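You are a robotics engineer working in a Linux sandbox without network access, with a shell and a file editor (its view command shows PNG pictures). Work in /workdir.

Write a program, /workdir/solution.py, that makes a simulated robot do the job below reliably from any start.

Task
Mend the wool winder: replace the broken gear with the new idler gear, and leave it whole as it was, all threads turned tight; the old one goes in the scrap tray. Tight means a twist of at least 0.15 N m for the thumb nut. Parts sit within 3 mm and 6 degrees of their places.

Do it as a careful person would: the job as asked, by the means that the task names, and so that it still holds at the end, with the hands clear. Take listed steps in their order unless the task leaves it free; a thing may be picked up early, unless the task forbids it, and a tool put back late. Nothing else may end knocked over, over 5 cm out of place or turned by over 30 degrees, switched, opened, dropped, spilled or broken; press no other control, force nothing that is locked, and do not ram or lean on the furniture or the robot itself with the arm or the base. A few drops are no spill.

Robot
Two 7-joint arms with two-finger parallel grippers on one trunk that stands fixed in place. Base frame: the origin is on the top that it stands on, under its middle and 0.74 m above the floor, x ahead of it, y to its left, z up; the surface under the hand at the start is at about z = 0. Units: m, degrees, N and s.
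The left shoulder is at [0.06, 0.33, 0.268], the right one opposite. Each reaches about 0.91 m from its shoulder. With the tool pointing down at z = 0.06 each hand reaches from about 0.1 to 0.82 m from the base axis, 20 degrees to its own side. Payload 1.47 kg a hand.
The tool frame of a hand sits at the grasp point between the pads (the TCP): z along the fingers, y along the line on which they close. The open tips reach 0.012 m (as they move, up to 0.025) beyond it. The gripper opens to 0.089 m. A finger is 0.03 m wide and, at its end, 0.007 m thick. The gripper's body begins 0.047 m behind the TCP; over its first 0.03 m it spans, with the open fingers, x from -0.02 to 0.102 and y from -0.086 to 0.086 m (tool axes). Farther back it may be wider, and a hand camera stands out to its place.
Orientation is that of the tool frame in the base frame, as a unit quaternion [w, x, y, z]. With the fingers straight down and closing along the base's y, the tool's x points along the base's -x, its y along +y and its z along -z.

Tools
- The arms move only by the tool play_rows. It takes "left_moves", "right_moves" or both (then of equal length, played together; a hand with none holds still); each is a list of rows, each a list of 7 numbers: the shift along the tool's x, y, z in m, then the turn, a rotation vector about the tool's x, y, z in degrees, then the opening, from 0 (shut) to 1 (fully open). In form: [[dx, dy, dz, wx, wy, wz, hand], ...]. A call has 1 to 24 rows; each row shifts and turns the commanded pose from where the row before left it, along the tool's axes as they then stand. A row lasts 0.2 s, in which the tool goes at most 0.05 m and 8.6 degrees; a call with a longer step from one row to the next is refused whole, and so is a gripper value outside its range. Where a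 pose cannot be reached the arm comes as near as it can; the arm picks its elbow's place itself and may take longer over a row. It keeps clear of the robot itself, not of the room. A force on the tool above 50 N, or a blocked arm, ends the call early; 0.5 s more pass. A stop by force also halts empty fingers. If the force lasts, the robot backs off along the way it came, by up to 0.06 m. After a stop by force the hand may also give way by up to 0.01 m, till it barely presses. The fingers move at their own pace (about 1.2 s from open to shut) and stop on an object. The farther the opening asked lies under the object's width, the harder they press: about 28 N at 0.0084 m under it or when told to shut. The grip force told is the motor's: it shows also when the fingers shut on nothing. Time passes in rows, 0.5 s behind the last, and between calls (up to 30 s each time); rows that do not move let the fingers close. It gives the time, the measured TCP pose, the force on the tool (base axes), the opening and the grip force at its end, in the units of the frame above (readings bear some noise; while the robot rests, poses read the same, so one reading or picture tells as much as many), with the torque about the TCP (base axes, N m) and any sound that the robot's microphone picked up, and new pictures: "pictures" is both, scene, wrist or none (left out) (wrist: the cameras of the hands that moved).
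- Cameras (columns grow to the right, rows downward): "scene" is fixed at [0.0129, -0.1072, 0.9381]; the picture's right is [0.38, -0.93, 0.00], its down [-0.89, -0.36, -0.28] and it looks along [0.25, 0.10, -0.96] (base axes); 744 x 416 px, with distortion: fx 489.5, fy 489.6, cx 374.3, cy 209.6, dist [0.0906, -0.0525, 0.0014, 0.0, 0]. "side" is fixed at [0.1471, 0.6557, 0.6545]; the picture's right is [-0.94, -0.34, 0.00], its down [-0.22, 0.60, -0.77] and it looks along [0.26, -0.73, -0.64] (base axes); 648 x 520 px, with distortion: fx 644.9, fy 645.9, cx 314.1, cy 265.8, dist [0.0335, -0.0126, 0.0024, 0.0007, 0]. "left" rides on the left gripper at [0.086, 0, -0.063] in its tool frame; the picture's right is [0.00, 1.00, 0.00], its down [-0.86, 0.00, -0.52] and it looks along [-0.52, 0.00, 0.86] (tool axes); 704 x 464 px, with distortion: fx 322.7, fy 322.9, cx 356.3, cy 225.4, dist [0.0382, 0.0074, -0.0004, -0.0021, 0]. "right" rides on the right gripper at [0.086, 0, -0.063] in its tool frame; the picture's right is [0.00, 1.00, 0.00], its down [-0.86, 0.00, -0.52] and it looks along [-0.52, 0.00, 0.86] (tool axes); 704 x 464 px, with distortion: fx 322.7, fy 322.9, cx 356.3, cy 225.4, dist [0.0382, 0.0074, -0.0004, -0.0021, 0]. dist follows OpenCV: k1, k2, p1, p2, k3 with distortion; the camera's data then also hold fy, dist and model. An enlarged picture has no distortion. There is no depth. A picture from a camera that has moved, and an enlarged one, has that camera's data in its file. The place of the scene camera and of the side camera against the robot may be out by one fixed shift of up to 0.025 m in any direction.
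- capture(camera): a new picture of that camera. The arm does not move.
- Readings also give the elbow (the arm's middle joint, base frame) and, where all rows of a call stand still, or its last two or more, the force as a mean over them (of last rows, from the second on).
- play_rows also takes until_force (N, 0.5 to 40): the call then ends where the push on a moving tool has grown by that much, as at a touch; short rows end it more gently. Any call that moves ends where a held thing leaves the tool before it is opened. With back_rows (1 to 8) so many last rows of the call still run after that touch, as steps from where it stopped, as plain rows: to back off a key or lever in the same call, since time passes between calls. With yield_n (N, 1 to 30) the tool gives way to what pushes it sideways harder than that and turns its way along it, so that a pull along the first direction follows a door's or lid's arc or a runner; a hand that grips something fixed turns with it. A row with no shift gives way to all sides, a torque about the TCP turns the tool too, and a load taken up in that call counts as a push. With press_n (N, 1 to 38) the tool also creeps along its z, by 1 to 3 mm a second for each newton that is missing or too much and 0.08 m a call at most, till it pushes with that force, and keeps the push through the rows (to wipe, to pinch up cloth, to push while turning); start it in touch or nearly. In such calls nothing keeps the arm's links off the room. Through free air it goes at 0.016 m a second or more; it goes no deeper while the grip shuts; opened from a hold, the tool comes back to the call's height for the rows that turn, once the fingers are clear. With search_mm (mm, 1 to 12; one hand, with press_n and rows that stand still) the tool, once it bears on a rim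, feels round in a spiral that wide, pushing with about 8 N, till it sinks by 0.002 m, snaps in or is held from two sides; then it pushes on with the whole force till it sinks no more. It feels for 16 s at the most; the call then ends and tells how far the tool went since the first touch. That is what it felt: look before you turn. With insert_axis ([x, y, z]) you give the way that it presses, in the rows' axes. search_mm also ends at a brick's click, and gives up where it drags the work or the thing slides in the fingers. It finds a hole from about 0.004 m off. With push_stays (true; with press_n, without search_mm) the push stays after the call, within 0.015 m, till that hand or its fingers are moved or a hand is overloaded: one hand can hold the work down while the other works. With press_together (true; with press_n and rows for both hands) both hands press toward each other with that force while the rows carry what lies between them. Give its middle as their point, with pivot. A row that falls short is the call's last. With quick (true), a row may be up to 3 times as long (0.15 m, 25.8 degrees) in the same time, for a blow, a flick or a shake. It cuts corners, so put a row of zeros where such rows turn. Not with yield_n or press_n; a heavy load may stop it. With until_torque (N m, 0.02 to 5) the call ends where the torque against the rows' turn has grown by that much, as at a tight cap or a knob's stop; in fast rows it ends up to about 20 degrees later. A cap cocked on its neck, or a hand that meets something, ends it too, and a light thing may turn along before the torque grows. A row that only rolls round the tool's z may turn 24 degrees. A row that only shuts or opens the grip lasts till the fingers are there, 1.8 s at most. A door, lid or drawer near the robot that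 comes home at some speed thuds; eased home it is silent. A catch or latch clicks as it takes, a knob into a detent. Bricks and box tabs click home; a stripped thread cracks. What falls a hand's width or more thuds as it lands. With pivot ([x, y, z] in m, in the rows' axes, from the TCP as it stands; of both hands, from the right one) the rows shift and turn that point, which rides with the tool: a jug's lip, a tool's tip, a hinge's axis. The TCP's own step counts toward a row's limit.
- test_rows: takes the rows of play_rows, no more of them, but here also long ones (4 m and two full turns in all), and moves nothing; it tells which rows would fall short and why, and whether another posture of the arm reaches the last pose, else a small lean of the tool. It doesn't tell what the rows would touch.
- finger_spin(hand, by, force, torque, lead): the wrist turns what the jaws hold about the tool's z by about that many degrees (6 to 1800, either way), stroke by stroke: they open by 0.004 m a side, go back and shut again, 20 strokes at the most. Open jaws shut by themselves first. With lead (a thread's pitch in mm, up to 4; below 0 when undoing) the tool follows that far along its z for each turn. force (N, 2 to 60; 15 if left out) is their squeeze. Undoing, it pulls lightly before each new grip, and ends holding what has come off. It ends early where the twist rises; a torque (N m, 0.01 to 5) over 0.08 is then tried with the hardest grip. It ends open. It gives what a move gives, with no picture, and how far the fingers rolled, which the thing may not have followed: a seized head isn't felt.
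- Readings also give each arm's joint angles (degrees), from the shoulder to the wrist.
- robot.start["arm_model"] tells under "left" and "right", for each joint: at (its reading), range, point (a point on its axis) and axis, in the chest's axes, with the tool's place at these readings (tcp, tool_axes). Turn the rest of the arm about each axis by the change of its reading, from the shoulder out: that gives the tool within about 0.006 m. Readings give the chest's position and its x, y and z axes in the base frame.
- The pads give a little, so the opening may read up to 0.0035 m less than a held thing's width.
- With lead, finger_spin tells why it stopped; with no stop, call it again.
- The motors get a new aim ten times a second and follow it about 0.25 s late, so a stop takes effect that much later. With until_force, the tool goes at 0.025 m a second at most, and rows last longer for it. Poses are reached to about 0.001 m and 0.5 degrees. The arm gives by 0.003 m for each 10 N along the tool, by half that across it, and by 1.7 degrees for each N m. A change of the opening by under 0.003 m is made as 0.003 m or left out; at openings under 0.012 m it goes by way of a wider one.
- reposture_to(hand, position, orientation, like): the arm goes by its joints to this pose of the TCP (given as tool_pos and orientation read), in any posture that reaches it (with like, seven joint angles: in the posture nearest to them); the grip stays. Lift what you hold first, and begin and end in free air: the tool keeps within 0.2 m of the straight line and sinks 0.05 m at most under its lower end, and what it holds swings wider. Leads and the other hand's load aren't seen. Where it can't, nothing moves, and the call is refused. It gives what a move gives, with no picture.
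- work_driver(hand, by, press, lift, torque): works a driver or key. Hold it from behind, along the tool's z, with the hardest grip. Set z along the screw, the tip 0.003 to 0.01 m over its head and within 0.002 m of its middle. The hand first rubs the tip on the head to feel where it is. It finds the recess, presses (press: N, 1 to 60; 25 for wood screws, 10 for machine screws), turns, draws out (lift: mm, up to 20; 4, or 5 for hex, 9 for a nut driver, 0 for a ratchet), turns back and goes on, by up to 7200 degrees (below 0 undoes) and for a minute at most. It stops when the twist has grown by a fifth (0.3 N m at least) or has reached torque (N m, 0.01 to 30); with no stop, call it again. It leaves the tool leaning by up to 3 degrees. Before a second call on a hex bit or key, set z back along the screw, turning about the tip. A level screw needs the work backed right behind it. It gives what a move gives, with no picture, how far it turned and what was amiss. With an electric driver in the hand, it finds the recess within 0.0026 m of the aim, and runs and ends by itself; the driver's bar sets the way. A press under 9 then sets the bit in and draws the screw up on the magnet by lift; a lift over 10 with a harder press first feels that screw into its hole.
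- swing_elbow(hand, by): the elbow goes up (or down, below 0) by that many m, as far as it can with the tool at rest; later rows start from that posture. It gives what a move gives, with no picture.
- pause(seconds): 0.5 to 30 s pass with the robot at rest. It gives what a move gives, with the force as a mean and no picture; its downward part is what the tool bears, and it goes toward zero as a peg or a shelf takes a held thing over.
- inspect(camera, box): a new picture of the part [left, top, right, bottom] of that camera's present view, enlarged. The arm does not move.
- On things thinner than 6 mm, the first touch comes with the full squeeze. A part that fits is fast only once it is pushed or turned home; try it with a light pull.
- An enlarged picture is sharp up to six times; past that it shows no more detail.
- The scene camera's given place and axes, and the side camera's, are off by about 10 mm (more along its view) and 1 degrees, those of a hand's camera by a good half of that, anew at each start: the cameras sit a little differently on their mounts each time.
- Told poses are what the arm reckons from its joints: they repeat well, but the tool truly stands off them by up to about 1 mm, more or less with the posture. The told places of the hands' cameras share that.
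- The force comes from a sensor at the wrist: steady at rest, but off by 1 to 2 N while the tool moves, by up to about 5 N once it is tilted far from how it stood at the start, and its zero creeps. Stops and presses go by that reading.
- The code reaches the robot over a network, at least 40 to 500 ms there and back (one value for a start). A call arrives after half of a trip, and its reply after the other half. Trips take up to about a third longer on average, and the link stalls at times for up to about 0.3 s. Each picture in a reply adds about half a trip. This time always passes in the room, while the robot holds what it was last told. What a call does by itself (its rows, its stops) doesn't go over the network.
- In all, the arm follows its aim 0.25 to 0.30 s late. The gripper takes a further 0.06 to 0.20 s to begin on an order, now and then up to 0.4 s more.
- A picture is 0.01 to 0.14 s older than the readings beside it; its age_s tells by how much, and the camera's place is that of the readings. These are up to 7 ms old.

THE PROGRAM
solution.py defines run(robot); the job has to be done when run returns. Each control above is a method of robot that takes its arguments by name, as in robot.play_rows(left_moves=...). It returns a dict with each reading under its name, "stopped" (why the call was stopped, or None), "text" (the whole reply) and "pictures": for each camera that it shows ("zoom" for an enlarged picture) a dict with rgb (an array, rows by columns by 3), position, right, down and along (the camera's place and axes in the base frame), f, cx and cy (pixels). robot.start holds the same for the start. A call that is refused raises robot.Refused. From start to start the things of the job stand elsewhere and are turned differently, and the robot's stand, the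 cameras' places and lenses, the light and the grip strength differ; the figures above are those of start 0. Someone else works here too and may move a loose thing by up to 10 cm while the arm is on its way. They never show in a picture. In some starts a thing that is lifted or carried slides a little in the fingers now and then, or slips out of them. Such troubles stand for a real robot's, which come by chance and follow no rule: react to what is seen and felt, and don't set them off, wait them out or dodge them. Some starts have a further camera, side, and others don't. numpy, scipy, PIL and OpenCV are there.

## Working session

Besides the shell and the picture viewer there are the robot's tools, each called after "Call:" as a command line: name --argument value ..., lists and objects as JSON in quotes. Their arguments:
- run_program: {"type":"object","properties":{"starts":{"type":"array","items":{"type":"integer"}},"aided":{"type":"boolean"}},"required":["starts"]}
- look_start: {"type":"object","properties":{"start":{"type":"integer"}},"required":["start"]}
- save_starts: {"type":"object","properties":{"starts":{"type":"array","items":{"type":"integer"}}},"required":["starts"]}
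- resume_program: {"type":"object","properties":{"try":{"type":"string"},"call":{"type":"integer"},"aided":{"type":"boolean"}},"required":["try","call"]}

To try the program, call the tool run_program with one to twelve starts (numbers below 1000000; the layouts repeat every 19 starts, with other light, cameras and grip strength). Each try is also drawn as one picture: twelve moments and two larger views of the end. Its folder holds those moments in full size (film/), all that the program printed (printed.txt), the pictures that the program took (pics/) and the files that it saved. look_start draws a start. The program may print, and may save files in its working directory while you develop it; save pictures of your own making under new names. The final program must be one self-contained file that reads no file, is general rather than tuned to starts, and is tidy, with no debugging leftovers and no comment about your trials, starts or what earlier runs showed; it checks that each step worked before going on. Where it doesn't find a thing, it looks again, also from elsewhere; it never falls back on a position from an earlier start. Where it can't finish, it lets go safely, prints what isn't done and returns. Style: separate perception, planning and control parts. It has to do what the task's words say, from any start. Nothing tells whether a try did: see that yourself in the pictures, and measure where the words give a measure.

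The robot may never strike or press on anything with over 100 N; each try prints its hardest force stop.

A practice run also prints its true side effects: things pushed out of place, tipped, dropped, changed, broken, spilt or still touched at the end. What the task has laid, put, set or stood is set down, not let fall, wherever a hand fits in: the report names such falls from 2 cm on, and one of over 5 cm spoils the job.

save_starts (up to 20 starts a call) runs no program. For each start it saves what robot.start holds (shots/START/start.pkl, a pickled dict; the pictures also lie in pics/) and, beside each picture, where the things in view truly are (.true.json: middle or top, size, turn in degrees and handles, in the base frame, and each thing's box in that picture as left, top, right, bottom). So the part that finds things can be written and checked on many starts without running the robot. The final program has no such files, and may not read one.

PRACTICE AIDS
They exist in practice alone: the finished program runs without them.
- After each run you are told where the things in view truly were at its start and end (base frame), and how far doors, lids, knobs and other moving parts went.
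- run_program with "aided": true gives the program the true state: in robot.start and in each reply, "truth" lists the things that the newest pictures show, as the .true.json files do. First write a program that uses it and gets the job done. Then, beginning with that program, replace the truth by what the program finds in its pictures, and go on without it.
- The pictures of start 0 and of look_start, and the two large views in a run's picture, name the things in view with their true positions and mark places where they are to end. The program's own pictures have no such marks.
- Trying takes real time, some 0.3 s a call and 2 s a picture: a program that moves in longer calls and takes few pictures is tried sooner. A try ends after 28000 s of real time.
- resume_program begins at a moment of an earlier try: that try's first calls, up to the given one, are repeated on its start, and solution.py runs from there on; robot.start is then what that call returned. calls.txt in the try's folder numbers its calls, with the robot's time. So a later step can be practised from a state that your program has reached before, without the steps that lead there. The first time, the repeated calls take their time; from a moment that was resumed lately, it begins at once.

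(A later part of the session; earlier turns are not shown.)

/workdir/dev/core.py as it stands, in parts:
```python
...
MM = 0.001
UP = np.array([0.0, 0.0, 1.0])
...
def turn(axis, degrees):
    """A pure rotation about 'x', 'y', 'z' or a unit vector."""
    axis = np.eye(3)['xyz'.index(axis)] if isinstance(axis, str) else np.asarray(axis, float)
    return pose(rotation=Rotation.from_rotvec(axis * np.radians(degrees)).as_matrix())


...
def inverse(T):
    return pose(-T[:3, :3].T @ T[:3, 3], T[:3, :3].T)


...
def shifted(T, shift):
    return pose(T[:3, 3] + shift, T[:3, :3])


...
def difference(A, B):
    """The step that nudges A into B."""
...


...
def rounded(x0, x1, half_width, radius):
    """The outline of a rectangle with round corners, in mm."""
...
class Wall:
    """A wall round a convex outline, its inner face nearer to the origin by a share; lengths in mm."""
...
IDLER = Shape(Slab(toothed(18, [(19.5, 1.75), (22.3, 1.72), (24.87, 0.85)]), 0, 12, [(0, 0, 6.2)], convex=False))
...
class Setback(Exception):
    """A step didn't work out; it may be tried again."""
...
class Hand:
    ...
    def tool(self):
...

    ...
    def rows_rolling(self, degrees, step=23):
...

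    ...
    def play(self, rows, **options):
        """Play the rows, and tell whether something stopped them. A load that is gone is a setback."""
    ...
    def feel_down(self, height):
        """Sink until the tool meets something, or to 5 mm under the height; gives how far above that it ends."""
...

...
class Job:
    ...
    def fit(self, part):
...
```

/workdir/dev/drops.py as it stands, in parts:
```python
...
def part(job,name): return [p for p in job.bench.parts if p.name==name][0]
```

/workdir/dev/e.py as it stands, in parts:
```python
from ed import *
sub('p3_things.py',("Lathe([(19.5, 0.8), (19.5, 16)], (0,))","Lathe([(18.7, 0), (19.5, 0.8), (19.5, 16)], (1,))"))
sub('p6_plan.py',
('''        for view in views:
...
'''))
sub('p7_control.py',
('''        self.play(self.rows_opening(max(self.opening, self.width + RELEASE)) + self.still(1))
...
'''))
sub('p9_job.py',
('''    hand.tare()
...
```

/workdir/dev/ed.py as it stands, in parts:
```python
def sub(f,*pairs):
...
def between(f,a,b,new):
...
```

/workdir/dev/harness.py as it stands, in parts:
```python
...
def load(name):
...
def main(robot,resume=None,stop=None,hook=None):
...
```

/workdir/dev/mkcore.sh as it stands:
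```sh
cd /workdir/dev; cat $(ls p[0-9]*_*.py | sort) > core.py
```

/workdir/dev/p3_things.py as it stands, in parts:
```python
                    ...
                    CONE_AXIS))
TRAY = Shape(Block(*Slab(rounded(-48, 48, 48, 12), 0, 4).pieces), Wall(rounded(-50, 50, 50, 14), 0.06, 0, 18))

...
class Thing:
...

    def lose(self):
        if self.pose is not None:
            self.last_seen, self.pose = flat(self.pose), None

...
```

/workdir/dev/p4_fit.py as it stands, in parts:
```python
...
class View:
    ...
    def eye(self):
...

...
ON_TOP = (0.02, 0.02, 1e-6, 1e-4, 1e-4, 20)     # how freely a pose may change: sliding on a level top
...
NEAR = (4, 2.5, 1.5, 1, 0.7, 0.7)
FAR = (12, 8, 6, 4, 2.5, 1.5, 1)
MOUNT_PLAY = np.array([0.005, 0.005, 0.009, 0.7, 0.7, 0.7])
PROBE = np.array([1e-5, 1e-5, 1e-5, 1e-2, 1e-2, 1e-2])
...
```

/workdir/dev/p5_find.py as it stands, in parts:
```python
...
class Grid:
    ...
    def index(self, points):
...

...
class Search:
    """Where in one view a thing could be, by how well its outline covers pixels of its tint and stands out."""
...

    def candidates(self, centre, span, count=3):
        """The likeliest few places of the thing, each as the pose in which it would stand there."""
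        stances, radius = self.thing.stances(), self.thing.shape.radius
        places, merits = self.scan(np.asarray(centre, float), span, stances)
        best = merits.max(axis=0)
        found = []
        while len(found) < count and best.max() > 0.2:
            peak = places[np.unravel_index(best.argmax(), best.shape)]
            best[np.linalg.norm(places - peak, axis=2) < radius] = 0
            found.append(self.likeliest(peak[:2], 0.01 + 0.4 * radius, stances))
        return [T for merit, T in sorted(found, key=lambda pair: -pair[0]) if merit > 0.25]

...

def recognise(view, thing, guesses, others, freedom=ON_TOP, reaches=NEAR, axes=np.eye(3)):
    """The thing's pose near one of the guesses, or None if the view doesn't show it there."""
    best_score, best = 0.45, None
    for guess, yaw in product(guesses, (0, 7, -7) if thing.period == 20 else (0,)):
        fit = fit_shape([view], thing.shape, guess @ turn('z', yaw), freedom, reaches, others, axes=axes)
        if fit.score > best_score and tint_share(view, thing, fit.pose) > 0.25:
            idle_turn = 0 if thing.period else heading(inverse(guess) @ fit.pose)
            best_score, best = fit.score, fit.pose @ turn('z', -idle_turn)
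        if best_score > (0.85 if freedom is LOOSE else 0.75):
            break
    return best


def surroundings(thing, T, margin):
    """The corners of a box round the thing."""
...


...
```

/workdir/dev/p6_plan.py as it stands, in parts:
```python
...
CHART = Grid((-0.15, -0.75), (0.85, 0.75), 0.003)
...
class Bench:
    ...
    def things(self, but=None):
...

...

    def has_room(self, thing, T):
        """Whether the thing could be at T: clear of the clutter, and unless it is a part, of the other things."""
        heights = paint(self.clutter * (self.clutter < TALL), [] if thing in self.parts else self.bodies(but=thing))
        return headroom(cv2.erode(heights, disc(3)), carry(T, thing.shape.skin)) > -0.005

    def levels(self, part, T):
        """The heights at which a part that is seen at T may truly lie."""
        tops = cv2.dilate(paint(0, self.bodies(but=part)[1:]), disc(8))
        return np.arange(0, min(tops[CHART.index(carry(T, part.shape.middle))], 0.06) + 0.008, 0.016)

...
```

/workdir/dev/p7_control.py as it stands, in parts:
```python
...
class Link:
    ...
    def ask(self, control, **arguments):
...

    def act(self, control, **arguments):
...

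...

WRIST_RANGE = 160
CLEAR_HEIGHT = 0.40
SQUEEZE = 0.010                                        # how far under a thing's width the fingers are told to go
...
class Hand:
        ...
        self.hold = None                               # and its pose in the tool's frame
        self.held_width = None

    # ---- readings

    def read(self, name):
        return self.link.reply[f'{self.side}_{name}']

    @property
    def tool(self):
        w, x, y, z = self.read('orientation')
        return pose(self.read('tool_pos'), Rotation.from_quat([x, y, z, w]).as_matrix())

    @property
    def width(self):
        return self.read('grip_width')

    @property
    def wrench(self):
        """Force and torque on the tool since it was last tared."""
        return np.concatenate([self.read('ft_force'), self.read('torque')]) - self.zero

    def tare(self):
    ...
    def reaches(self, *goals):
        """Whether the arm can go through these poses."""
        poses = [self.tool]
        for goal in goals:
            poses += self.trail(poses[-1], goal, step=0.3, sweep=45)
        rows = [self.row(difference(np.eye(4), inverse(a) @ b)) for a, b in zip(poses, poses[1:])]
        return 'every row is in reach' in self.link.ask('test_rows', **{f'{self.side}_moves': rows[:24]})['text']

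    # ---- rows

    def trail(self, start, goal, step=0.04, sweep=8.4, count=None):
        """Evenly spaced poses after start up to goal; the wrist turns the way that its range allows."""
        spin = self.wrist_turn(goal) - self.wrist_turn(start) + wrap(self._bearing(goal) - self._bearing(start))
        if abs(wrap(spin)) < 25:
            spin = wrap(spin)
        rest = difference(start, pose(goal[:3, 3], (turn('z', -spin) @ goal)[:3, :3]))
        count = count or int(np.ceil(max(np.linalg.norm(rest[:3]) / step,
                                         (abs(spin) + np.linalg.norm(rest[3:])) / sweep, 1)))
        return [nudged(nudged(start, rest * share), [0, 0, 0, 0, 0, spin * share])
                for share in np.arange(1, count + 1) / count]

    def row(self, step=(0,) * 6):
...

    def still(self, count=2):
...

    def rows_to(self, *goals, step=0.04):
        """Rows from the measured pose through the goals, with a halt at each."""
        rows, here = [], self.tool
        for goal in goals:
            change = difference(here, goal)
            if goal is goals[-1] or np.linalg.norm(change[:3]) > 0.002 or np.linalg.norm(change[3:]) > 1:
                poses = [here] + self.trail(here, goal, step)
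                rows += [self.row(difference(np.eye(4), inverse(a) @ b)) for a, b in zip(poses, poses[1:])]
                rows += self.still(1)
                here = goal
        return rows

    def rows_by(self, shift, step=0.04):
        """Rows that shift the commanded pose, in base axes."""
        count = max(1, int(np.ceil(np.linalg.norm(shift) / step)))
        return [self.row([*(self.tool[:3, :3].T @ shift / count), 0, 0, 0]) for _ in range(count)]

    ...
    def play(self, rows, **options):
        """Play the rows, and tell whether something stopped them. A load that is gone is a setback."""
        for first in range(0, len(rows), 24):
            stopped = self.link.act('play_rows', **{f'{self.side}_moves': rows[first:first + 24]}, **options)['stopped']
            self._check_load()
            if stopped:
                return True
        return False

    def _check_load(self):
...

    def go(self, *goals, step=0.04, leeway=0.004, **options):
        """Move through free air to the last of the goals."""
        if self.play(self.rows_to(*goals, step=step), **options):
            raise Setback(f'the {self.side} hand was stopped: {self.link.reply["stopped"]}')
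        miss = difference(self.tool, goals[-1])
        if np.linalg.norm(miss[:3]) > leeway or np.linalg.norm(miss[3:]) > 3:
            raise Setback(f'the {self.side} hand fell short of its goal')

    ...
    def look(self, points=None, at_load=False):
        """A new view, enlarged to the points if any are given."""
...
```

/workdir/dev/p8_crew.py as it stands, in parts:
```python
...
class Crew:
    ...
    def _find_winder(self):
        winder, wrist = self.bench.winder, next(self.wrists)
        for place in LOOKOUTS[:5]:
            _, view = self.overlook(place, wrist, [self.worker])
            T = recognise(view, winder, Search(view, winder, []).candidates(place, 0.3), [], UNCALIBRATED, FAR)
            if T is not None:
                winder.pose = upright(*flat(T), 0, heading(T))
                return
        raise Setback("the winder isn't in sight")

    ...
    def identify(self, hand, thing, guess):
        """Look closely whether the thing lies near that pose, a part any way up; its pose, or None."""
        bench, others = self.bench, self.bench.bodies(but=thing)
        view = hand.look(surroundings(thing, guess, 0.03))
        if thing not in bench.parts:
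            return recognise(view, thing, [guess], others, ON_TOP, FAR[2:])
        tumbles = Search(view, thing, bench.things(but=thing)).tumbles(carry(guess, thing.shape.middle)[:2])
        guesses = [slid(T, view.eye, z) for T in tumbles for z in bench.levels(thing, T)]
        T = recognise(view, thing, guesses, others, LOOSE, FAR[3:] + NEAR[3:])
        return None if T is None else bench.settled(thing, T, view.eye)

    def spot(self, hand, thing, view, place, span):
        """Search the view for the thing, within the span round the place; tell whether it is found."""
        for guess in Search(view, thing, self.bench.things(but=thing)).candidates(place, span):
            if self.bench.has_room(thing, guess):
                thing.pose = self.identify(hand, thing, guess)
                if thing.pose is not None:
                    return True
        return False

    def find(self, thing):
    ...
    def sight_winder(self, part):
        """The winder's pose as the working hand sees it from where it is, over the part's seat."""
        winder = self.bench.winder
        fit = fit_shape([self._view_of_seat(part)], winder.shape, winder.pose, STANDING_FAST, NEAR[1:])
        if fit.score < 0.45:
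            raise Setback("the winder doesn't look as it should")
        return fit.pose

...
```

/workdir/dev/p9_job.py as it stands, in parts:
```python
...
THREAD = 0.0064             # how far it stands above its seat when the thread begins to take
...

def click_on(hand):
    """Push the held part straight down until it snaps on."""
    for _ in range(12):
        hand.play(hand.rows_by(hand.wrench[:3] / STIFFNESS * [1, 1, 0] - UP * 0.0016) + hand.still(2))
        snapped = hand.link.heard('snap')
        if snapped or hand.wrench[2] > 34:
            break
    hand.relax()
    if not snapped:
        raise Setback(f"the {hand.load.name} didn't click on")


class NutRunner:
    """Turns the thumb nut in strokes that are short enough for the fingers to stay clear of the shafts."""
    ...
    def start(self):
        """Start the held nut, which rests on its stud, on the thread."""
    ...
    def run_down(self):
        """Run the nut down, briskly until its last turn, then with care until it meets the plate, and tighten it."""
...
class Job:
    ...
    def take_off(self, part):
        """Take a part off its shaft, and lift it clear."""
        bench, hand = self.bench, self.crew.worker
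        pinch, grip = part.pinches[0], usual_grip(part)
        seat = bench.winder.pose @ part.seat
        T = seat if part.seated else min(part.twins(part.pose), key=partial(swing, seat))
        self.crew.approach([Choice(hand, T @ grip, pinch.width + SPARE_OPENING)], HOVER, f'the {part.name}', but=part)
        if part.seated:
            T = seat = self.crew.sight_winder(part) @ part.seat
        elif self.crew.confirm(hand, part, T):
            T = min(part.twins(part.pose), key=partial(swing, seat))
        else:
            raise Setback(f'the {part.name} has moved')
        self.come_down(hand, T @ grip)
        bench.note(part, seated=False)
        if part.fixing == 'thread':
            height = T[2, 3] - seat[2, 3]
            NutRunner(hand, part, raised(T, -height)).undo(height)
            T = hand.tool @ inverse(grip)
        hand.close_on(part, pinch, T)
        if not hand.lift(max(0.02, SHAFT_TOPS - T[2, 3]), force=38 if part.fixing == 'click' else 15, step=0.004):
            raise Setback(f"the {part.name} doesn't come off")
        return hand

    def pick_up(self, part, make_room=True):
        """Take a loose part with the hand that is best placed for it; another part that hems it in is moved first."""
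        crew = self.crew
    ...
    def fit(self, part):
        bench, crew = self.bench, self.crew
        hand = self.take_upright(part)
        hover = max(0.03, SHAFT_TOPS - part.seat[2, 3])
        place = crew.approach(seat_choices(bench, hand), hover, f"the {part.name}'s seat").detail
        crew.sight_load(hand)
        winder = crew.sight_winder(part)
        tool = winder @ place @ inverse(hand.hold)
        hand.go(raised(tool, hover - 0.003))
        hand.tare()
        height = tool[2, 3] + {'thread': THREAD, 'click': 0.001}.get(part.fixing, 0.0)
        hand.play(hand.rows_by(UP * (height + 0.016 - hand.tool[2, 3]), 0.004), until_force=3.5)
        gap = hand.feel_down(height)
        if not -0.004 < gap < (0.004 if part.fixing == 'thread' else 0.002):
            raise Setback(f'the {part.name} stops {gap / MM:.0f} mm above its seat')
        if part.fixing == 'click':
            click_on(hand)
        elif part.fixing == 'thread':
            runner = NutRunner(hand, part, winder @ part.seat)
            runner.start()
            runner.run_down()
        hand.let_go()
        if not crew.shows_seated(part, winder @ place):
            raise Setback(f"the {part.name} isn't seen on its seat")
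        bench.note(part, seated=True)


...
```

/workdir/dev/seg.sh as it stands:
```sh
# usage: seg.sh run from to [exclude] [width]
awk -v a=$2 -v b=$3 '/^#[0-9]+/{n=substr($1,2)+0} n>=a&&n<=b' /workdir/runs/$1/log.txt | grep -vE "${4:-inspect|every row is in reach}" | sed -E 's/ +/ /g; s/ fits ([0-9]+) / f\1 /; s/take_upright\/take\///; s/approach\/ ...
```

```bash
cd /workdir/dev; cat ed.py; python3 - <<'E'
from ed import *
sub('p3_things.py',("Wall(rounded(-50, 50, 50, 14), 0.06, 0, 18))","Wall(rounded(-50, 50, 50, 13.3), 0.05, 0, 18))"),
("""    def lose(self):
""","""    @property
    def likeness(self):
        \"\"\"How closely it has to match where something else may stand. Small things are the most easily mistaken.\"\"\"
        return 0.72 if self.shape.radius < 0.02 else 0.62

    def lose(self):
"""))
sub('p5_find.py',("def candidates(self, centre, span, count=3):","def candidates(self, centre, span, count):"),
("""def recognise(view, thing, guesses, others, freedom=ON_TOP, reaches=NEAR, axes=np.eye(3)):
    \"\"\"The thing's pose near one of the guesses, or None if the view doesn't show it there.\"\"\"
    best_score, best = 0.45, None
""","""def recognise(view, thing, guesses, others, freedom=ON_TOP, reaches=NEAR, axes=np.eye(3), least=FAIR_MATCH):
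    \"\"\"The thing's pose near one of the guesses, or None if the view doesn't show it there.\"\"\"
    best_score, best = least, None
"""))
sub('p4_fit.py',("MOUNT_PLAY =","FAIR_MATCH = 0.45\nMOUNT_PLAY ="))
between('p6_plan.py',"    def has_room(","    def levels(","""    def was_bare(self, T):
        \"\"\"Whether the spot was seen free of clutter.\"\"\"
        return self.clutter[CHART.index(T[:3, 3])] == 0

""")
sub('p8_crew.py',(".candidates(place, 0.3)",".candidates(place, 0.3, 3)"),
("""        view = hand.look(surroundings(thing, guess, 0.03))
        if thing not in bench.parts:
            return recognise(view, thing, [guess], others, ON_TOP, FAR[2:])
""","""        least = FAIR_MATCH if bench.was_bare(guess) else thing.likeness
        view = hand.look(surroundings(thing, guess, 0.03))
        if thing not in bench.parts:
            return recognise(view, thing, [guess], others, ON_TOP, FAR[2:], least=least)
"""),
("LOOSE, FAR[3:] + NEAR[3:])","LOOSE, FAR[3:] + NEAR[3:], least=least)"),
("""        for guess in Search(view, thing, self.bench.things(but=thing)).candidates(place, span):
            if self.bench.has_room(thing, guess):
                thing.pose = self.identify(hand, thing, guess)
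                if thing.pose is not None:
                    return True
        return False
""","""        guesses = Search(view, thing, self.bench.things(but=thing)).candidates(place, span, 6)
        for guess in sorted(guesses, key=self.bench.was_bare, reverse=True)[:3]:
            thing.pose = self.identify(hand, thing, guess)
            if thing.pose is not None:
                return True
        return False
"""),("if fit.score < 0.45:","if fit.score < FAIR_MATCH:"))
sub('p7_control.py',("""        poses = [self.tool]
        for goal in goals:
            poses += self.trail(poses[-1], goal, step=0.3, sweep=45)
        rows = [self.row(difference(np.eye(4), inverse(a) @ b)) for a, b in zip(poses, poses[1:])]
        return 'every row is in reach' in self.link.ask('test_rows', **{f'{self.side}_moves': rows[:24]})['text']
""","""        legs = list(zip((self.tool,) + goals, goals))
        stride = max(1.0, sum(len(self.trail(a, b)) for a, b in legs) / (MOST_ROWS - len(legs)))
        poses = [self.tool] + [T for a, b in legs for T in self.trail(a, b, STEP * stride, SWEEP * stride)]
        return 'every row is in reach' in self.link.ask('test_rows', **{f'{self.side}_moves': self.rows_along(poses)})['text']
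"""),
("step=0.04, sweep=8.4, count=None","step=STEP, sweep=SWEEP, count=None"),
("""    def rows_to(self, *goals, step=0.04):""","""    def rows_along(self, poses):
        return [self.row(difference(np.eye(4), inverse(a) @ b)) for a, b in zip(poses, poses[1:])]

    def rows_to(self, *goals, step=STEP):"""),
("""                poses = [here] + self.trail(here, goal, step)
                rows += [self.row(difference(np.eye(4), inverse(a) @ b)) for a, b in zip(poses, poses[1:])]
                rows += self.still(1)
""","""                rows += self.rows_along([here] + self.trail(here, goal, step)) + self.still(1)
"""),
("def rows_by(self, shift, step=0.04)","def rows_by(self, shift, step=STEP)"),
("def go(self, *goals, step=0.04,","def go(self, *goals, step=STEP,"),
("WRIST_RANGE = 160\n","MOST_ROWS, STEP, SWEEP = 24, 0.04, 8.4                 # rows in a call; shift and turn in a row\nWRIST_RANGE = 160\n"),
("""        \"\"\"Play the rows, and tell whether something stopped them. A load that is gone is a setback.\"\"\"
        for first in range(0, len(rows), 24):
            stopped = self.link.act('play_rows', **{f'{self.side}_moves': rows[first:first + 24]}, **options)['stopped']
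            self._check_load()
            if stopped:
                return True
        return False
""","""        \"\"\"Play the rows as far as the arm reaches; tell whether something stopped them. A lost load is a setback.\"\"\"
        for first in range(0, len(rows), MOST_ROWS):
            reply = self.link.act('play_rows', **{f'{self.side}_moves': rows[first:first + MOST_ROWS]}, **options)
            self._check_load()
            if reply['stopped'] or 'out of reach' in reply['text']:
                break
        return bool(reply['stopped'])
"""))
E
sh mkcore.sh; python3 -c "import core"; grep -n "has_room" p*.py
```

```text
def sub(f,*pairs):
    s=open(f).read()
    for a,b in pairs:
        assert s.count(a)==1,(f,a,s.count(a)); s=s.replace(a,b)
    open(f,'w').write(s)
def between(f,a,b,new):
    s=open(f).read(); i=s.index(a); j=s.index(b,i) if b else len(s); open(f,'w').write(s[:i]+new+s[j:])
```

```bash
cd /workdir; grep -h "Setback" runs/03[12]_*/printed.txt | sed -E 's/^#[0-9]+ //' | cut -c1-90 | sort | uniq -c | sort -rn; for r in runs/032_*; do grep -E "fit/feel_down" $r/log.txt | awk '{print $1}' | tr '\n' ' ' ; echo; done
```

```text
     12 Setback: the thumb nut doesn't get tight.
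      6 Setback: no hand can get at the crank.
      4 Setback: the thumb nut stops 2 mm above its seat.
      3 Setback: the right hand is caught.
      2 Setback: the thumb nut slipped out of the fingers.
      2 Setback: the right hand fell short of its goal.
      1 Setback: the thumb nut stops 5 mm above its seat.
      1 Setback: the thumb nut stops 3 mm above its seat.
      1 Setback: the thumb nut has moved.
      1 Setback: the scrap tray was moved.
      1 Setback: the crank stops 9 mm above its seat.
      1 Setback: the crank slipped out of the fingers.
      1 Setback: the cone stops 3 mm above its seat.
      1 Setback: the cone stops 13 mm above its seat.
#190 #208 #226 #291 #292 #293 #321 
#171 #190 #208 #321 #423 #525 
#191 #192 #211 #229 #294 #295 #321 
#187 #188 #206 #224 #349 #415 #443 #444 #445 #453 #454 #455 #479 
#169 #170 #188 #206 #270 #296 
#172 #190 #225 #290 #318 
#187 #205 #206 #224 #287 #353 
#202 #222 #240 #309 #310 #311 #319 #345 
#174 #194 #213 #274 #301 
#171 #172 #190 #209 #210 #211 #236 #237 #238 #261 #262 #263 #290 #291 #408 #409 #410 #418 #419 #420 #447 #448 #449 

#171 #189 #207 #308 #405 #510 #617 #722 
```

```bash
cd /workdir; grep -l "crank stops\|cone stops" runs/032_*/printed.txt; sh dev/seg.sh 032_start5 300 320 "inspect|every row|rank|raise_elbow" 200 | tail -16; sh dev/seg.sh 032_start10 284 322 "inspect|every row|rank|raise_elbow" 200 | grep -E "rec|winder|feel|PRINT"; sh dev/seg.sh 032_start14 286 322 "inspect|every row|rank|raise_elbow" 200 | grep -E "rec|winder|feel|PRINT"
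```

```text
runs/032_start16/printed.txt
runs/032_start5/printed.txt
#301 604s fit/pick_up/close_on/set_opening r (164.20 -43.20 27.20 | 0.2 0 -90.0) F [-0.3 -0.1 -0.2] Tz -0.010 w 21.9/27 j3 37 j7 -26
#302 606s fit/pick_up/lift r (163.50 -43.10 41.70 | 0.2 0 -90.0) F [-0.1 -0.1 -0.6] Tz -0.010 w 21.9/26 j3 36 j7 -29
#304 609s fit/go r (266.50 45.00 115.00 | 0.2 0.2 -89.8) F [-0.6 -0.2 -0.3] Tz -0.010 w 21.9/26 j3 32 j7 -28
 fit winder (266.30 -2.85 0.11 | -0.1 0.0 89.9) score 0.80 n 177 mount 
#307 611s fit/go r (266.10 45.60 112.70 | 0 0.6 -91.5) F [-0.4 -0.2 -0.4] Tz 0.000 w 21.9/26 j3 32 j7 -26
#308 612s fit r (265.70 46.30 101.60 | 0 0.6 -91.9) F [ 0.2 -0.2 0.1] Tz 0.000 w 21.9/26 j3 32 j7 -25
#309 614s fit/feel_down r (266.40 46.40 94.20 | 0 0.6 -91.9) F [0.1 0. 0.1] Tz -0.010 w 21.9/26 j3 31 j7 -24 TOUCH
#310 616s fit/feel_down r (266.60 46.70 94.30 | 0 0.6 -91.9) F [ 0.1 -0.1 0.1] Tz 0.000 w 21.9/26 j3 31 j7 -24 TOUCH
#311 617s fit/feel_down r (266.10 46.60 94.40 | 0 0.6 -91.9) F [0. 0.4 0.8] Tz 0.000 w 21.9/26 j3 31 j7 -24 TOUCH
#312 620s back_off/lift r (265.80 46.60 134.30 | 0 0.6 -91.9) F [-0.2 0.1 -0.4] Tz -0.010 w 21.9/26 j3 32 j7 -28
#314 621s fit/go r (265.80 45.40 113.60 | 0 0.6 -91.5) F [-0.2 0.3 0.4] Tz 0.000 w 21.9/26 j3 32 j7 -27
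 fit winder (266.56 -2.79 0.10 | -0.1 0.0 90.0) score 0.79 n 173 mount 
#317 623s fit/go r (266.00 45.70 112.30 | 0.2 0.2 -91.9) F [ 0.2 0.2 -0.1] Tz 0.000 w 21.9/26 j3 32 j7 -25
#318 625s fit r (266.00 45.60 101.50 | 0.2 0.2 -91.9) F [-0.1 -0.5 -0.1] Tz 0.000 w 21.9/27 j3 32 j7 -24
#319 628s fit/feel_down r (266.50 45.60 86.70 | 0.2 0.2 -91.9) F [-0.1 -0.2 0.8] Tz 0.000 w 21.9/27 j3 31 j7 -23 TOUCH
#320 630s fit/click_on r (266.50 45.60 86.60 | 0.2 0.2 -91.9) F [-0.5 -0.8 3. ] Tz 0.000 w 21.9/26 j3 31 j7 -23
 fit winder (364.38 -52.54 -0.01 | 0.1 0 90.0) score 0.72 n 212 mount 
#291 569s fit/feel_down r (365.50 -3.50 92.60 | 0.0 2.1 -87.6) F [ 0.5 -0.4 0.9] Tz 0.000 w 22.0/26 j3 36 j7 -42 TOUCH
#292 571s fit/feel_down r (365.60 -3.40 92.50 | 0.0 2.1 -87.6) F [ 0. -0.4 0.5] Tz -0.010 w 22.0/27 j3 36 j7 -42 TOUCH
#293 573s fit/feel_down r (365.40 -4.10 85.60 | 0.0 1.9 -87.6) F [ 0. -0.3 0.9] Tz 0.000 w 22.0/27 j3 36 j7 -41 TOUCH
 rec cone OK (173.84 -14.72 0.00 | 0.0 0.0 89.9) d [-0.17 0.18 0. -0. 0. -0.03] score 0.84 n 347 tint 0.84 f1 0.1s mid [173.83 -19.07 48.31] T[174. -19. 48.] yaw -90.0 tilt 0
 rec cone OK (173.84 -14.46 0.00 | 0 0.0 89.9) d [ 0.01 0.26 0. 0. -0. 0.01] score 0.88 n 320 tint 0.81 f1 0.1s mid [173.83 -18.81 48.31] T[174. -19. 48.] yaw -90.0 tilt 0
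 rec cone OK (363.63 -89.27 86.90 | -0.3 0.4 89.7) d [-0.8 0.19 0.7 -0.2 -0.12 0.31] score 0.86 n 248 tint 0.92 f1 0.0s mid [363.37 -93.32 135.24] T[364. -94. 134.] yaw -90.0 tilt 0
 fit winder (364.39 -53.07 -0.03 | 0.0 0 89.9) score 0.83 n 372 mount 
#321 609s fit/feel_down r (365.40 -88.80 126.50 | -0.6 0.4 -90.2) F [-0.2 -0.8 0.4] Tz 0.000 w 35.6/26 j3 19 j7 -55 TOUCH
 fit winder (215.00 47.07 0.42 | 0.1 0 89.7) score 0.76 n 193 mount 
#294 610s fit/feel_down r (215.80 96.20 93.70 | -0.1 0.2 -90.2) F [-0.2 -0.3 0.1] Tz -0.010 w 21.8/27 j3 33 j7 -14 TOUCH
#295 612s fit/feel_down r (215.80 95.90 86.80 | -0.1 0.2 -90.2) F [-0.1 -0.6 0.7] Tz -0.010 w 21.8/26 j3 33 j7 -13 TOUCH
 rec cone OK (366.40 -338.77 0.00 | 0.0 0.0 90.4) d [-0.24 -0.01 0. -0. 0. 1. ] score 0.73 n 336 tint 0.86 f1 0.1s mid [ 366.43 -343.12 48.31] T[ 366. -342. 48.] yaw -90.0 tilt 0
 rec cone OK (366.61 -338.64 0.00 | 0.0 0.0 89.4) d [ 0.21 0.13 0. 0. 0. -0.96] score 0.77 n 305 tint 0.86 f1 0.1s mid [ 366.56 -342.99 48.31] T[ 366. -342. 48.] yaw -90.0 tilt 0
 rec cone OK (213.07 11.45 85.77 | -0.1 0.6 90.3) d [-0.11 0.77 1.27 -0.24 -0.1 0.43] score 0.87 n 225 tint 0.93 f1 0.0s mid [213.01 7.58 134.13] T[213. 8. 133.] yaw -90.0 tilt 0
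 fit winder (215.51 46.33 0.54 | 0.0 0 89.7) score 0.90 n 351 mount 
#321 650s fit/feel_down r (216.00 10.50 125.10 | -0.2 0.5 -89.8) F [-0.1 0.2 0.9] Tz 0.010 w 35.5/26 j3 32 j7 -32 TOUCH
```

```bash
cd /workdir/dev; python3 - <<'E'
from ed import *
sub('p9_job.py',("""def click_on(hand):""","""def ease_on(hand, height, leeway):
    \"\"\"Lower the held part over its shaft, till the tool is at about that height.

    If it catches on the way, feel round for the shaft, and turn a gear to and fro until its teeth mesh.\"\"\"
    hand.play(hand.rows_by(UP * (height + 0.016 - hand.tool[2, 3]), 0.004), until_force=3.5)
    gap = hand.feel_down(height)
    if gap > leeway:
        hand.play(hand.still(), press_n=5, search_mm=3)
        gap = hand.feel_down(height)
    for angle in (4, -8, 12, -16):
        if gap > leeway and hand.load.shape is IDLER:
            hand.play(hand.rows_by(UP * 0.002) + hand.rows_rolling(angle) + hand.still(1))
            gap = hand.feel_down(height)
    if not -0.004 < gap <= leeway:
        raise Setback(f'the {hand.load.name} stops {gap / MM:.0f} mm above its seat')


def click_on(hand):"""),
("""        height = tool[2, 3] + {'thread': THREAD, 'click': 0.001}.get(part.fixing, 0.0)
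        hand.play(hand.rows_by(UP * (height + 0.016 - hand.tool[2, 3]), 0.004), until_force=3.5)
        gap = hand.feel_down(height)
        if not -0.004 < gap < (0.004 if part.fixing == 'thread' else 0.002):
            raise Setback(f'the {part.name} stops {gap / MM:.0f} mm above its seat')
        if part.fixing == 'click':
            click_on(hand)
        elif part.fixing == 'thread':
            runner = NutRunner(hand, part, winder @ part.seat)
            runner.start()
            runner.run_down()
""","""        if part.fixing == 'thread':
            ease_on(hand, tool[2, 3] + THREAD, leeway=0.004)
            runner = NutRunner(hand, part, winder @ part.seat)
            runner.start()
            runner.run_down()
        elif part.fixing == 'click':
            ease_on(hand, tool[2, 3] + 0.001, leeway=0.002)
            click_on(hand)
        else:
            ease_on(hand, tool[2, 3], leeway=0.002)
"""))
E
sh mkcore.sh; cd ..; cat > solution.py <<'E'
import sys; sys.path.insert(0,'/workdir/dev')
import harness; from drops import *
def hook(job,P):
    sl=job.crew.sight_load; done=set()
    def bad(hand):
        sl(hand); n=hand.load.name
        if n in done: return
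        done.add(n)
        if n=='new gear': hand.hold=hand.hold@turn('z',8)
        else: hand.hold=shifted(hand.hold,np.array([0.0016,0.0013,0]))
    job.crew.sight_load=bad
    harness.dump=lambda *a:None
def run(robot): harness.main(robot,resume='/workdir/runs/032_start17/state06.pkl',hook=hook)
E
```

```text
(no output)
```

Call:
resume_program --try "032_start17" --call 154 --aided true

```text
start 17: the program ran to its end; ended at 879 s after 259 calls; force stops 0; side effects: none; picture: runs/039_start17/film.png
truly, at the start (base frame, m): drive gear middle [0.365, 0.045, 0.043], turned -90.0 degrees; spindle gear middle [0.365, -0.039, 0.042], turned -90.0 degrees; idler gear middle [0.207, 0.064, 0.006], turned -148.0 degrees; bridge plate middle [0.365, 0.009, 0.036], turned -90.0 degrees; thumb nut middle [0.365, -0.003, 0.048], turned -90.0 degrees; crank middle [0.365, 0.059, 0.077], turned -90.0 degrees; winding cone middle [0.365, -0.043, 0.104], turned -90.0 degrees; broken gear middle [0.365, -0.003, 0.024], turned -90.0 degrees; dish top [0.244, -0.138, 0.004], turned -96.0 degrees; wool winder leaflet middle [0.579, 0.1, 0.133], turned -90.0 degrees; scrap tray middle [0.244, -0.138, 0.009], turned -96.0 degrees; finial middle [0.355, 0.34, 0.015], turned -180.0 degrees
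truly, at the end (base frame, m): drive gear middle [0.365, 0.045, 0.043], turned -92.0 degrees; spindle gear middle [0.365, -0.038, 0.042], turned -100.0 degrees; idler gear middle [0.365, -0.003, 0.024], turned -107.0 degrees; bridge plate middle [0.365, 0.01, 0.036], turned -89.0 degrees; thumb nut middle [0.365, -0.003, 0.047], turned -3.0 degrees; crank middle [0.365, 0.059, 0.077], turned -90.0 degrees; winding cone middle [0.365, -0.043, 0.104], turned -92.0 degrees; broken gear middle [0.244, -0.137, 0.01], turned -90.0 degrees; dish top [0.244, -0.138, 0.004], turned -96.0 degrees; padded arm middle [0.273, 0.484, 0.007], turned -86.0 degrees; bust section middle [0.408, 0.45, 0.04], turned -100.0 degrees; dress form foot middle [0.335, 0.6, 0.013], turned -90.0 degrees; padded arm middle [0.272, 0.404, 0.007], turned -93.0 degrees; finial middle [0.355, 0.34, 0.015], turned -180.0 degrees; waist section middle [0.265, 0.73, 0.013], turned -105.0 degrees
#191 Setback: the new gear stops 7 mm above its seat.
#195 Setback: the new gear doesn't show in the fingers.
#243 Setback: the new gear stops 4 mm above its seat.
#389 Setback: the cone stops 2 mm above its seat.
DONE 414 calls
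```

```bash
cd /workdir; sh dev/seg.sh 039_start17 168 262 "inspect|every row|rank|raise_elbow|go r|pick_up|set_down|say" 330 | sed 's/fit\///; s/j3 .* j7 -*[0-9]*//; s/ d \[[^]]*\]//; s/ n [0-9]* tint.*mid//'; sh dev/seg.sh 039_start17 345 400 "inspect|every row|rank|raise_elbow|go r|pick_up|set_down|say|rec|winder" 330 | sed 's/fit\///; s/j3 .* j7 -*[0-9]*//'
```

```text
#168 365s ease_on r (365.50 -3.30 59.00 | -0.1 0.2 -87.6) F [-0.1 0.1 0. ] Tz 0.010 w 48.7/28 
#169 367s ease_on/feel_down r (365.60 -2.80 55.10 | -0.1 0.2 -87.6) F [-0.1 -0.3 0.5] Tz 0.010 w 48.7/28  TOUCH
#170 368s ease_on/feel_down r (365.60 -2.80 54.90 | -0.1 0.2 -87.6) F [-0.1 -0.2 0.5] Tz 0.010 w 48.7/28  TOUCH
#171 370s ease_on/feel_down r (365.50 -2.90 54.90 | -0.2 0.2 -87.6) F [-0.3 -0.4 0.6] Tz 0.020 w 48.7/28  TOUCH
#172 383s ease_on r (365.40 -4.10 50.00 | 0 1.2 -86.6) F [-0.6 0.1 0.8] Tz 0.000 w 48.7/28  the right tool went since the first touch: [-0.0003, -0.001, -0.005] stopped in row 2 (right hand): it sank and bears again, or is held from two sides; the commanded pose is now the measured one
#173 384s ease_on/feel_down r (365.40 -4.10 50.10 | 0 1.2 -86.6) F [-0.4 -0.2 0.3] Tz 0.000 w 48.7/28  TOUCH
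#174 386s ease_on/feel_down r (365.40 -4.10 50.10 | -0.1 1.1 -86.6) F [-0.3 -0.2 0.3] Tz 0.010 w 48.7/28  TOUCH
#175 387s ease_on/feel_down r (365.40 -4.10 50.10 | -0.1 1.1 -86.6) F [-0.2 -0.3 0.5] Tz 0.000 w 48.7/28  TOUCH
#176 389s ease_on r (365.10 -4.20 52.10 | -0.1 1.2 -90.6) F [ 0. 0. -0.1] Tz 0.010 w 48.7/27 
#177 390s ease_on/feel_down r (365.20 -4.20 50.10 | -0.1 1.2 -90.6) F [-0.3 -0.4 0.3] Tz 0.010 w 48.7/28  TOUCH
#178 392s ease_on/feel_down r (365.20 -4.20 50.10 | -0.1 1.2 -90.6) F [-0.2 -0.2 0.4] Tz 0.010 w 48.7/28  TOUCH
#179 393s ease_on/feel_down r (365.20 -4.20 50.10 | -0.1 1.2 -90.6) F [-0.2 -0.1 0.4] Tz 0.010 w 48.7/27  TOUCH
#180 395s ease_on r (365.30 -4.20 52.20 | -0.1 1.1 -82.9) F [ 0.5 -0.3 0. ] Tz 0.010 w 48.7/28 
#181 396s ease_on/feel_down r (365.40 -4.00 49.50 | -0.1 1.1 -82.9) F [ 0. -0.1 0.3] Tz 0.010 w 48.7/28  TOUCH
#182 398s ease_on/feel_down r (365.30 -3.90 49.30 | -0.1 1.1 -82.9) F [0.1 0.1 0. ] Tz 0.020 w 48.7/27  TOUCH
#183 400s ease_on/feel_down r (365.30 -3.90 49.30 | -0.1 1.1 -82.9) F [ 0. -0.3 0.1] Tz 0.010 w 48.7/27  TOUCH
#184 401s ease_on r (365.40 -4.00 51.30 | -0.2 1.1 -94.8) F [-0.2 -0.4 0.1] Tz 0.020 w 48.7/28 
#185 403s ease_on/feel_down r (365.20 -4.00 49.50 | -0.2 1.1 -94.6) F [ 0. 0.2 -0.4] Tz 0.020 w 48.7/28  TOUCH
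#186 404s ease_on/feel_down r (365.20 -4.00 49.40 | -0.2 1.1 -94.6) F [ 0.3 0. -0.3] Tz 0.020 w 48.7/27  TOUCH
#187 406s ease_on/feel_down r (365.20 -4.00 49.30 | -0.2 1.1 -94.6) F [ 0.3 0.1 -0.1] Tz 0.020 w 48.7/28  TOUCH
#188 407s ease_on r (365.50 -4.10 51.70 | -0.1 1.0 -78.6) F [ 0.3 -0.4 0. ] Tz 0.010 w 48.7/28 
#189 409s ease_on/feel_down r (365.50 -4.20 50.30 | -0.1 1.0 -78.6) F [ 0.2 -0.2 0.4] Tz 0.010 w 48.7/28  TOUCH
#190 410s ease_on/feel_down r (365.50 -4.20 50.30 | -0.1 1.0 -78.6) F [ 0. -0.4 0.6] Tz 0.010 w 48.7/28  TOUCH
#191 412s ease_on/feel_down r (365.60 -4.20 50.20 | -0.1 1.0 -78.6) F [ 0. -0.1 0.3] Tz 0.010 w 48.7/28  TOUCH
PRINT Setback: the new gear stops 7 mm above its seat.
#192 414s back_off/lift r (365.50 -4.30 89.80 | -0.1 1.0 -78.6) F [ 0.1 -0.3 -0.5] Tz 0.010 w 48.7/28 
 rec new gear NO (365.68 -2.63 74.56 | 1.8 -1.8 42.2) score 0.39 [365.66 -2.9 80.55] T[366. -3. 82.] yaw -119.0 tilt 9
PRINT Setback: the new gear doesn't show in the fingers.
#198 422s back_off/lift r (365.40 -3.60 142.00 | -0.1 0.2 -88.2) F [ 0.1 0. -0.4] Tz 0.010 w 48.7/28 
 rec new gear OK (246.42 88.12 0.00 | 0 0.0 61.7) score 0.85 [246.42 88.12 6. ] T[246. 87. 6.] yaw -118.0 tilt 0
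 rec new gear OK (246.40 87.73 0.00 | 0 0 61.8) score 0.87 [246.4 87.73 6. ] T[246. 87. 6.] yaw -118.0 tilt 0
 rec new gear OK (246.05 87.30 0.00 | 0 0.0 61.8) score 0.89 [246.05 87.3 6. ] T[246. 87. 6.] yaw -118.0 tilt 0
 rec new gear OK (365.45 -1.95 76.75 | -0.3 0 69.6) score 0.83 [365.42 -1.94 82.75] T[365. -2. 82.] yaw -110.0 tilt 0
 fit winder (365.39 -2.57 -0.03 | 0 0.0 90.0) score 0.60 n 354 mount 
#220 459s ease_on r (365.10 -3.30 59.60 | -0.5 0 -99.6) F [0.2 0.2 0.1] Tz 0.000 w 48.7/28 
#221 461s ease_on/feel_down r (365.40 -3.30 54.20 | -0.5 0 -99.6) F [-0.1 0.1 0.7] Tz -0.010 w 48.7/28  TOUCH
#222 462s ease_on/feel_down r (365.50 -3.40 54.10 | -0.5 0 -99.6) F [-0.2 -0.3 1. ] Tz 0.000 w 48.7/28  TOUCH
#223 464s ease_on/feel_down r (365.50 -3.40 54.00 | -0.5 0 -99.6) F [ 0.2 -0.1 1.1] Tz 0.010 w 48.7/28  TOUCH
#224 472s ease_on r (364.70 -3.90 50.60 | 0.2 0.9 -99.9) F [0.8 0.4 1.3] Tz 0.000 w 48.7/28  the right tool went since the first touch: [-0.0009, -0.0006, -0.0033] stopped in row 2 (right hand): it sank and bears again, or is held from two sides; the commanded pose is now the measured one
#225 474s ease_on/feel_down r (364.70 -3.90 50.60 | 0.1 0.8 -99.9) F [0. 0. 1.4] Tz 0.010 w 48.7/28  TOUCH
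#226 475s ease_on/feel_down r (364.80 -4.00 50.60 | 0.1 0.8 -99.9) F [ 0.1 -0.1 1.3] Tz 0.010 w 48.7/28  TOUCH
#227 477s ease_on/feel_down r (364.90 -4.00 50.60 | 0.1 0.8 -99.9) F [-0.1 0.1 1.3] Tz 0.010 w 48.7/28  TOUCH
#228 478s ease_on r (364.80 -4.00 52.40 | 0 0.9 -103.9) F [0.1 0.4 0.1] Tz -0.010 w 48.7/28 
#229 480s ease_on/feel_down r (364.90 -3.80 48.20 | 0.1 0.8 -103.9) F [0.1 0.8 0. ] Tz 0.000 w 48.7/28  TOUCH
#230 482s ease_on/feel_down r (364.90 -3.80 48.00 | 0.1 0.8 -103.9) F [0.1 0.8 0.4] Tz 0.000 w 48.7/28  TOUCH
#231 483s ease_on/feel_down r (364.90 -3.80 47.90 | 0.1 0.8 -103.9) F [0.2 0.6 0.4] Tz 0.000 w 48.7/28  TOUCH
#232 484s ease_on r (365.20 -3.70 49.60 | 0.0 0.7 -96.0) F [0.1 0.1 0.4] Tz -0.010 w 48.7/28 
#233 486s ease_on/feel_down r (365.00 -3.60 46.90 | 0 0.6 -96.0) F [ 0.7 0.9 -0.4] Tz -0.010 w 48.7/28  TOUCH
#234 488s ease_on/feel_down r (365.00 -3.60 46.90 | 0 0.6 -96.0) F [-0.1 0.5 0.4] Tz 0.000 w 48.7/28  TOUCH
#235 490s ease_on/feel_down r (365.00 -3.60 46.90 | 0 0.6 -96.0) F [0. 0.4 0.6] Tz 0.000 w 48.7/28  TOUCH
#236 491s ease_on r (364.90 -3.90 48.50 | -0.1 1.1 -108.2) F [ 0.2 0.6 -0.8] Tz 0.000 w 48.7/28 
#237 493s ease_on/feel_down r (365.00 -3.90 47.90 | -0.1 1.1 -108.1) F [ 0.5 0.6 -0.2] Tz 0.000 w 48.7/28  TOUCH
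#238 494s ease_on/feel_down r (365.00 -3.80 47.70 | -0.1 1.1 -108.1) F [0.3 0.5 0.2] Tz 0.000 w 48.7/28  TOUCH
#239 495s ease_on/feel_down r (365.00 -3.80 47.60 | -0.1 1.1 -108.1) F [0.4 0.4 0.4] Tz 0.000 w 48.7/28  TOUCH
#240 497s ease_on r (364.90 -3.90 49.70 | 0.5 1.0 -92.0) F [ 0.3 -0.4 0.4] Tz 0.000 w 48.7/28 
#241 499s ease_on/feel_down r (365.00 -3.70 47.70 | 0.4 0.9 -92.1) F [0.6 0.4 0.5] Tz -0.010 w 48.7/28  TOUCH
#242 500s ease_on/feel_down r (365.00 -3.60 47.60 | 0.4 0.9 -92.1) F [0.4 0.5 0.6] Tz -0.010 w 48.7/28  TOUCH
#243 502s ease_on/feel_down r (365.00 -3.60 47.50 | 0.4 0.9 -92.1) F [0.3 0.4 0.6] Tz -0.010 w 48.7/28  TOUCH
PRINT Setback: the new gear stops 4 mm above its seat.
#244 504s back_off/lift r (364.30 -3.90 87.40 | 0.1 0.6 -92.1) F [0. 0.3 0.2] Tz -0.010 w 48.7/28 
 rec new gear OK (366.27 -1.96 76.85 | 1.3 -6.9 70.1) score 0.86 [366.15 -2.68 82.8 ] T[366. -3. 82.] yaw -110.0 tilt 7
 fit winder (365.23 -2.44 -0.07 | -0.1 0.0 90.2) score 0.67 n 361 mount 
#250 512s ease_on r (365.20 -1.10 58.70 | 0.0 -6.6 -99.9) F [-0.2 0. -0.1] Tz 0.000 w 48.7/28 
#251 514s ease_on/feel_down r (365.40 -1.10 55.40 | 0.0 -6.6 -99.9) F [-0.1 0. -0.2] Tz 0.000 w 48.7/28  TOUCH
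#252 517s ease_on/feel_down r (365.50 -1.10 43.20 | 0.0 -6.6 -99.9) F [-0.2 0. 0.5] Tz 0.000 w 48.7/28  TOUCH
 rec new gear OK (365.09 -2.92 18.50 | -0.2 0.1 70.0) score 0.90 [365.08 -2.9 24.5 ] T[365. -3. 24.] yaw -110.0 tilt 0
#256 _run_module_as_main/_run_code capture scene 
=== step 7 fit the bridge plate call 256 real 328 cpu 4
 rec bridge plate OK (309.64 -255.17 -0.10 | 0 0 45.1) score 0.87 [ 318.1 -246.67 4.3 ] T[ 318. -246. 5.] yaw -135.0 tilt 0
 rec bridge plate OK (309.56 -255.31 -0.10 | 0 0.0 45.1) score 0.88 [ 318.03 -246.8 4.3 ] T[ 318. -246. 5.] yaw -135.0 tilt 0
#353 763s ease_on r (363.80 43.30 102.20 | 0.2 0.3 -91.1) F [0. 0.2 0. ] Tz 0.000 w 22.1/29 
#354 766s ease_on/feel_down r (363.30 44.00 92.30 | 0.3 0.5 -91.1) F [ 0.5 1.2 -0.5] Tz 0.010 w 22.1/28  TOUCH
#355 768s ease_on/feel_down r (363.80 44.00 88.60 | -0.3 0 -91.1) F [ 0.6 2.4 -1.1] Tz 0.010 w 22.1/28  TOUCH
#356 770s ease_on/feel_down r (364.20 44.30 87.10 | -0.2 0 -91.1) F [0. 1.6 0.7] Tz 0.010 w 22.1/28  TOUCH
#357 772s click_on r (364.20 44.20 87.00 | -0.2 0.1 -91.1) F [-0.1 2.9 2.2] Tz 0.010 w 22.1/28 
#358 773s click_on r (364.70 44.70 86.70 | 0 0.2 -91.3) F [1. 1.2 5.1] Tz 0.000 w 22.1/28 
#359 774s click_on r (365.10 45.10 86.50 | -0.2 0 -91.3) F [-0.1 -0.3 8.3] Tz 0.000 w 22.1/28 
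#360 776s click_on r (365.30 45.20 86.40 | 0 0.2 -91.1) F [-1.5 -0.6 11.9] Tz 0.000 w 22.1/28 
#361 778s click_on r (365.30 45.30 86.30 | 0 0.2 -91.3) F [-1.1 -1.4 13.8] Tz 0.000 w 22.1/28 
#362 779s click_on r (365.10 45.30 85.50 | 0 0.2 -91.3) F [-1.9 -2.6 16.2] Tz 0.000 w 22.1/28  heard: snap
#363 780s click_on/relax r (364.80 44.90 85.50 | 0.1 0.4 -91.3) F [1.4 2.9 4.6] Tz 0.000 w 22.1/28 
#364 782s click_on/relax r (364.80 44.90 85.50 | 0.1 0.2 -91.3) F [2.2 2.6 3. ] Tz 0.010 w 22.1/28 
#365 783s click_on/relax r (364.90 44.80 85.50 | 0 0.3 -91.3) F [1.5 3.4 1.5] Tz 0.000 w 22.1/28 
#369 _run_module_as_main/_run_code capture scene 
=== step 10 fit the cone call 369 real 810 cpu 7
#382 810s ease_on r (364.20 -40.60 139.80 | 0.0 0.5 -89.4) F [0.1 0.1 0.1] Tz -0.010 w 35.5/28 
#383 813s ease_on/feel_down r (364.30 -40.60 134.30 | 0.0 0.5 -89.4) F [0.1 0.1 1.2] Tz -0.010 w 35.5/28  TOUCH
#384 814s ease_on/feel_down r (364.50 -40.40 134.00 | 0.0 0.5 -89.4) F [0.1 0. 0.2] Tz -0.010 w 35.5/27  TOUCH
#385 817s ease_on/feel_down r (365.20 -40.20 126.20 | 0.2 0.5 -89.4) F [0.8 0.8 1.2] Tz 0.000 w 35.5/28  TOUCH
#386 835s ease_on r (364.10 -40.60 125.70 | 0.3 0.9 -88.7) F [6.3 3. 3.3] Tz -0.030 w 35.5/28  the right tool went since the first touch: [-0.0006, -0.0007, -0.0001]
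#387 836s ease_on/feel_down r (364.30 -40.40 126.00 | 0.2 0.9 -89.3) F [0.7 0.9 1.2] Tz -0.010 w 35.5/28  TOUCH
#388 838s ease_on/feel_down r (364.50 -40.20 125.80 | 0.2 0.8 -89.4) F [0.4 0.6 1.3] Tz -0.010 w 35.5/28  TOUCH
#389 839s ease_on/feel_down r (364.40 -39.80 125.80 | 0.2 0.9 -89.3) F [0.5 0.9 0.7] Tz -0.010 w 35.5/28  TOUCH
PRINT Setback: the cone stops 2 mm above its seat.
#390 842s back_off/lift r (363.80 -40.60 166.00 | 0.2 0.8 -89.4) F [ 0.4 -0.1 0. ] Tz -0.010 w 35.5/28 
#396 847s ease_on r (365.40 -39.00 139.90 | -0.2 -0.2 -89.4) F [ 0. 0.1 -0.4] Tz 0.000 w 35.5/28 
#397 851s ease_on/feel_down r (365.20 -38.60 125.40 | -0.2 -0.2 -89.4) F [-0.2 -0.1 0.7] Tz 0.000 w 35.5/28  TOUCH
#398 853s click_on r (365.30 -39.00 125.40 | -0.2 0.0 -89.4) F [-0.2 1.2 2.6] Tz -0.010 w 35.5/27 
#399 854s click_on r (365.70 -38.50 125.30 | -0.2 -0.2 -89.4) F [-1.4 -0.1 7. ] Tz 0.000 w 35.5/28 
#400 856s click_on r (365.60 -38.10 125.30 | -0.1 -0.2 -89.4) F [-1.2 -0.7 8.6] Tz 0.000 w 35.5/28 
```

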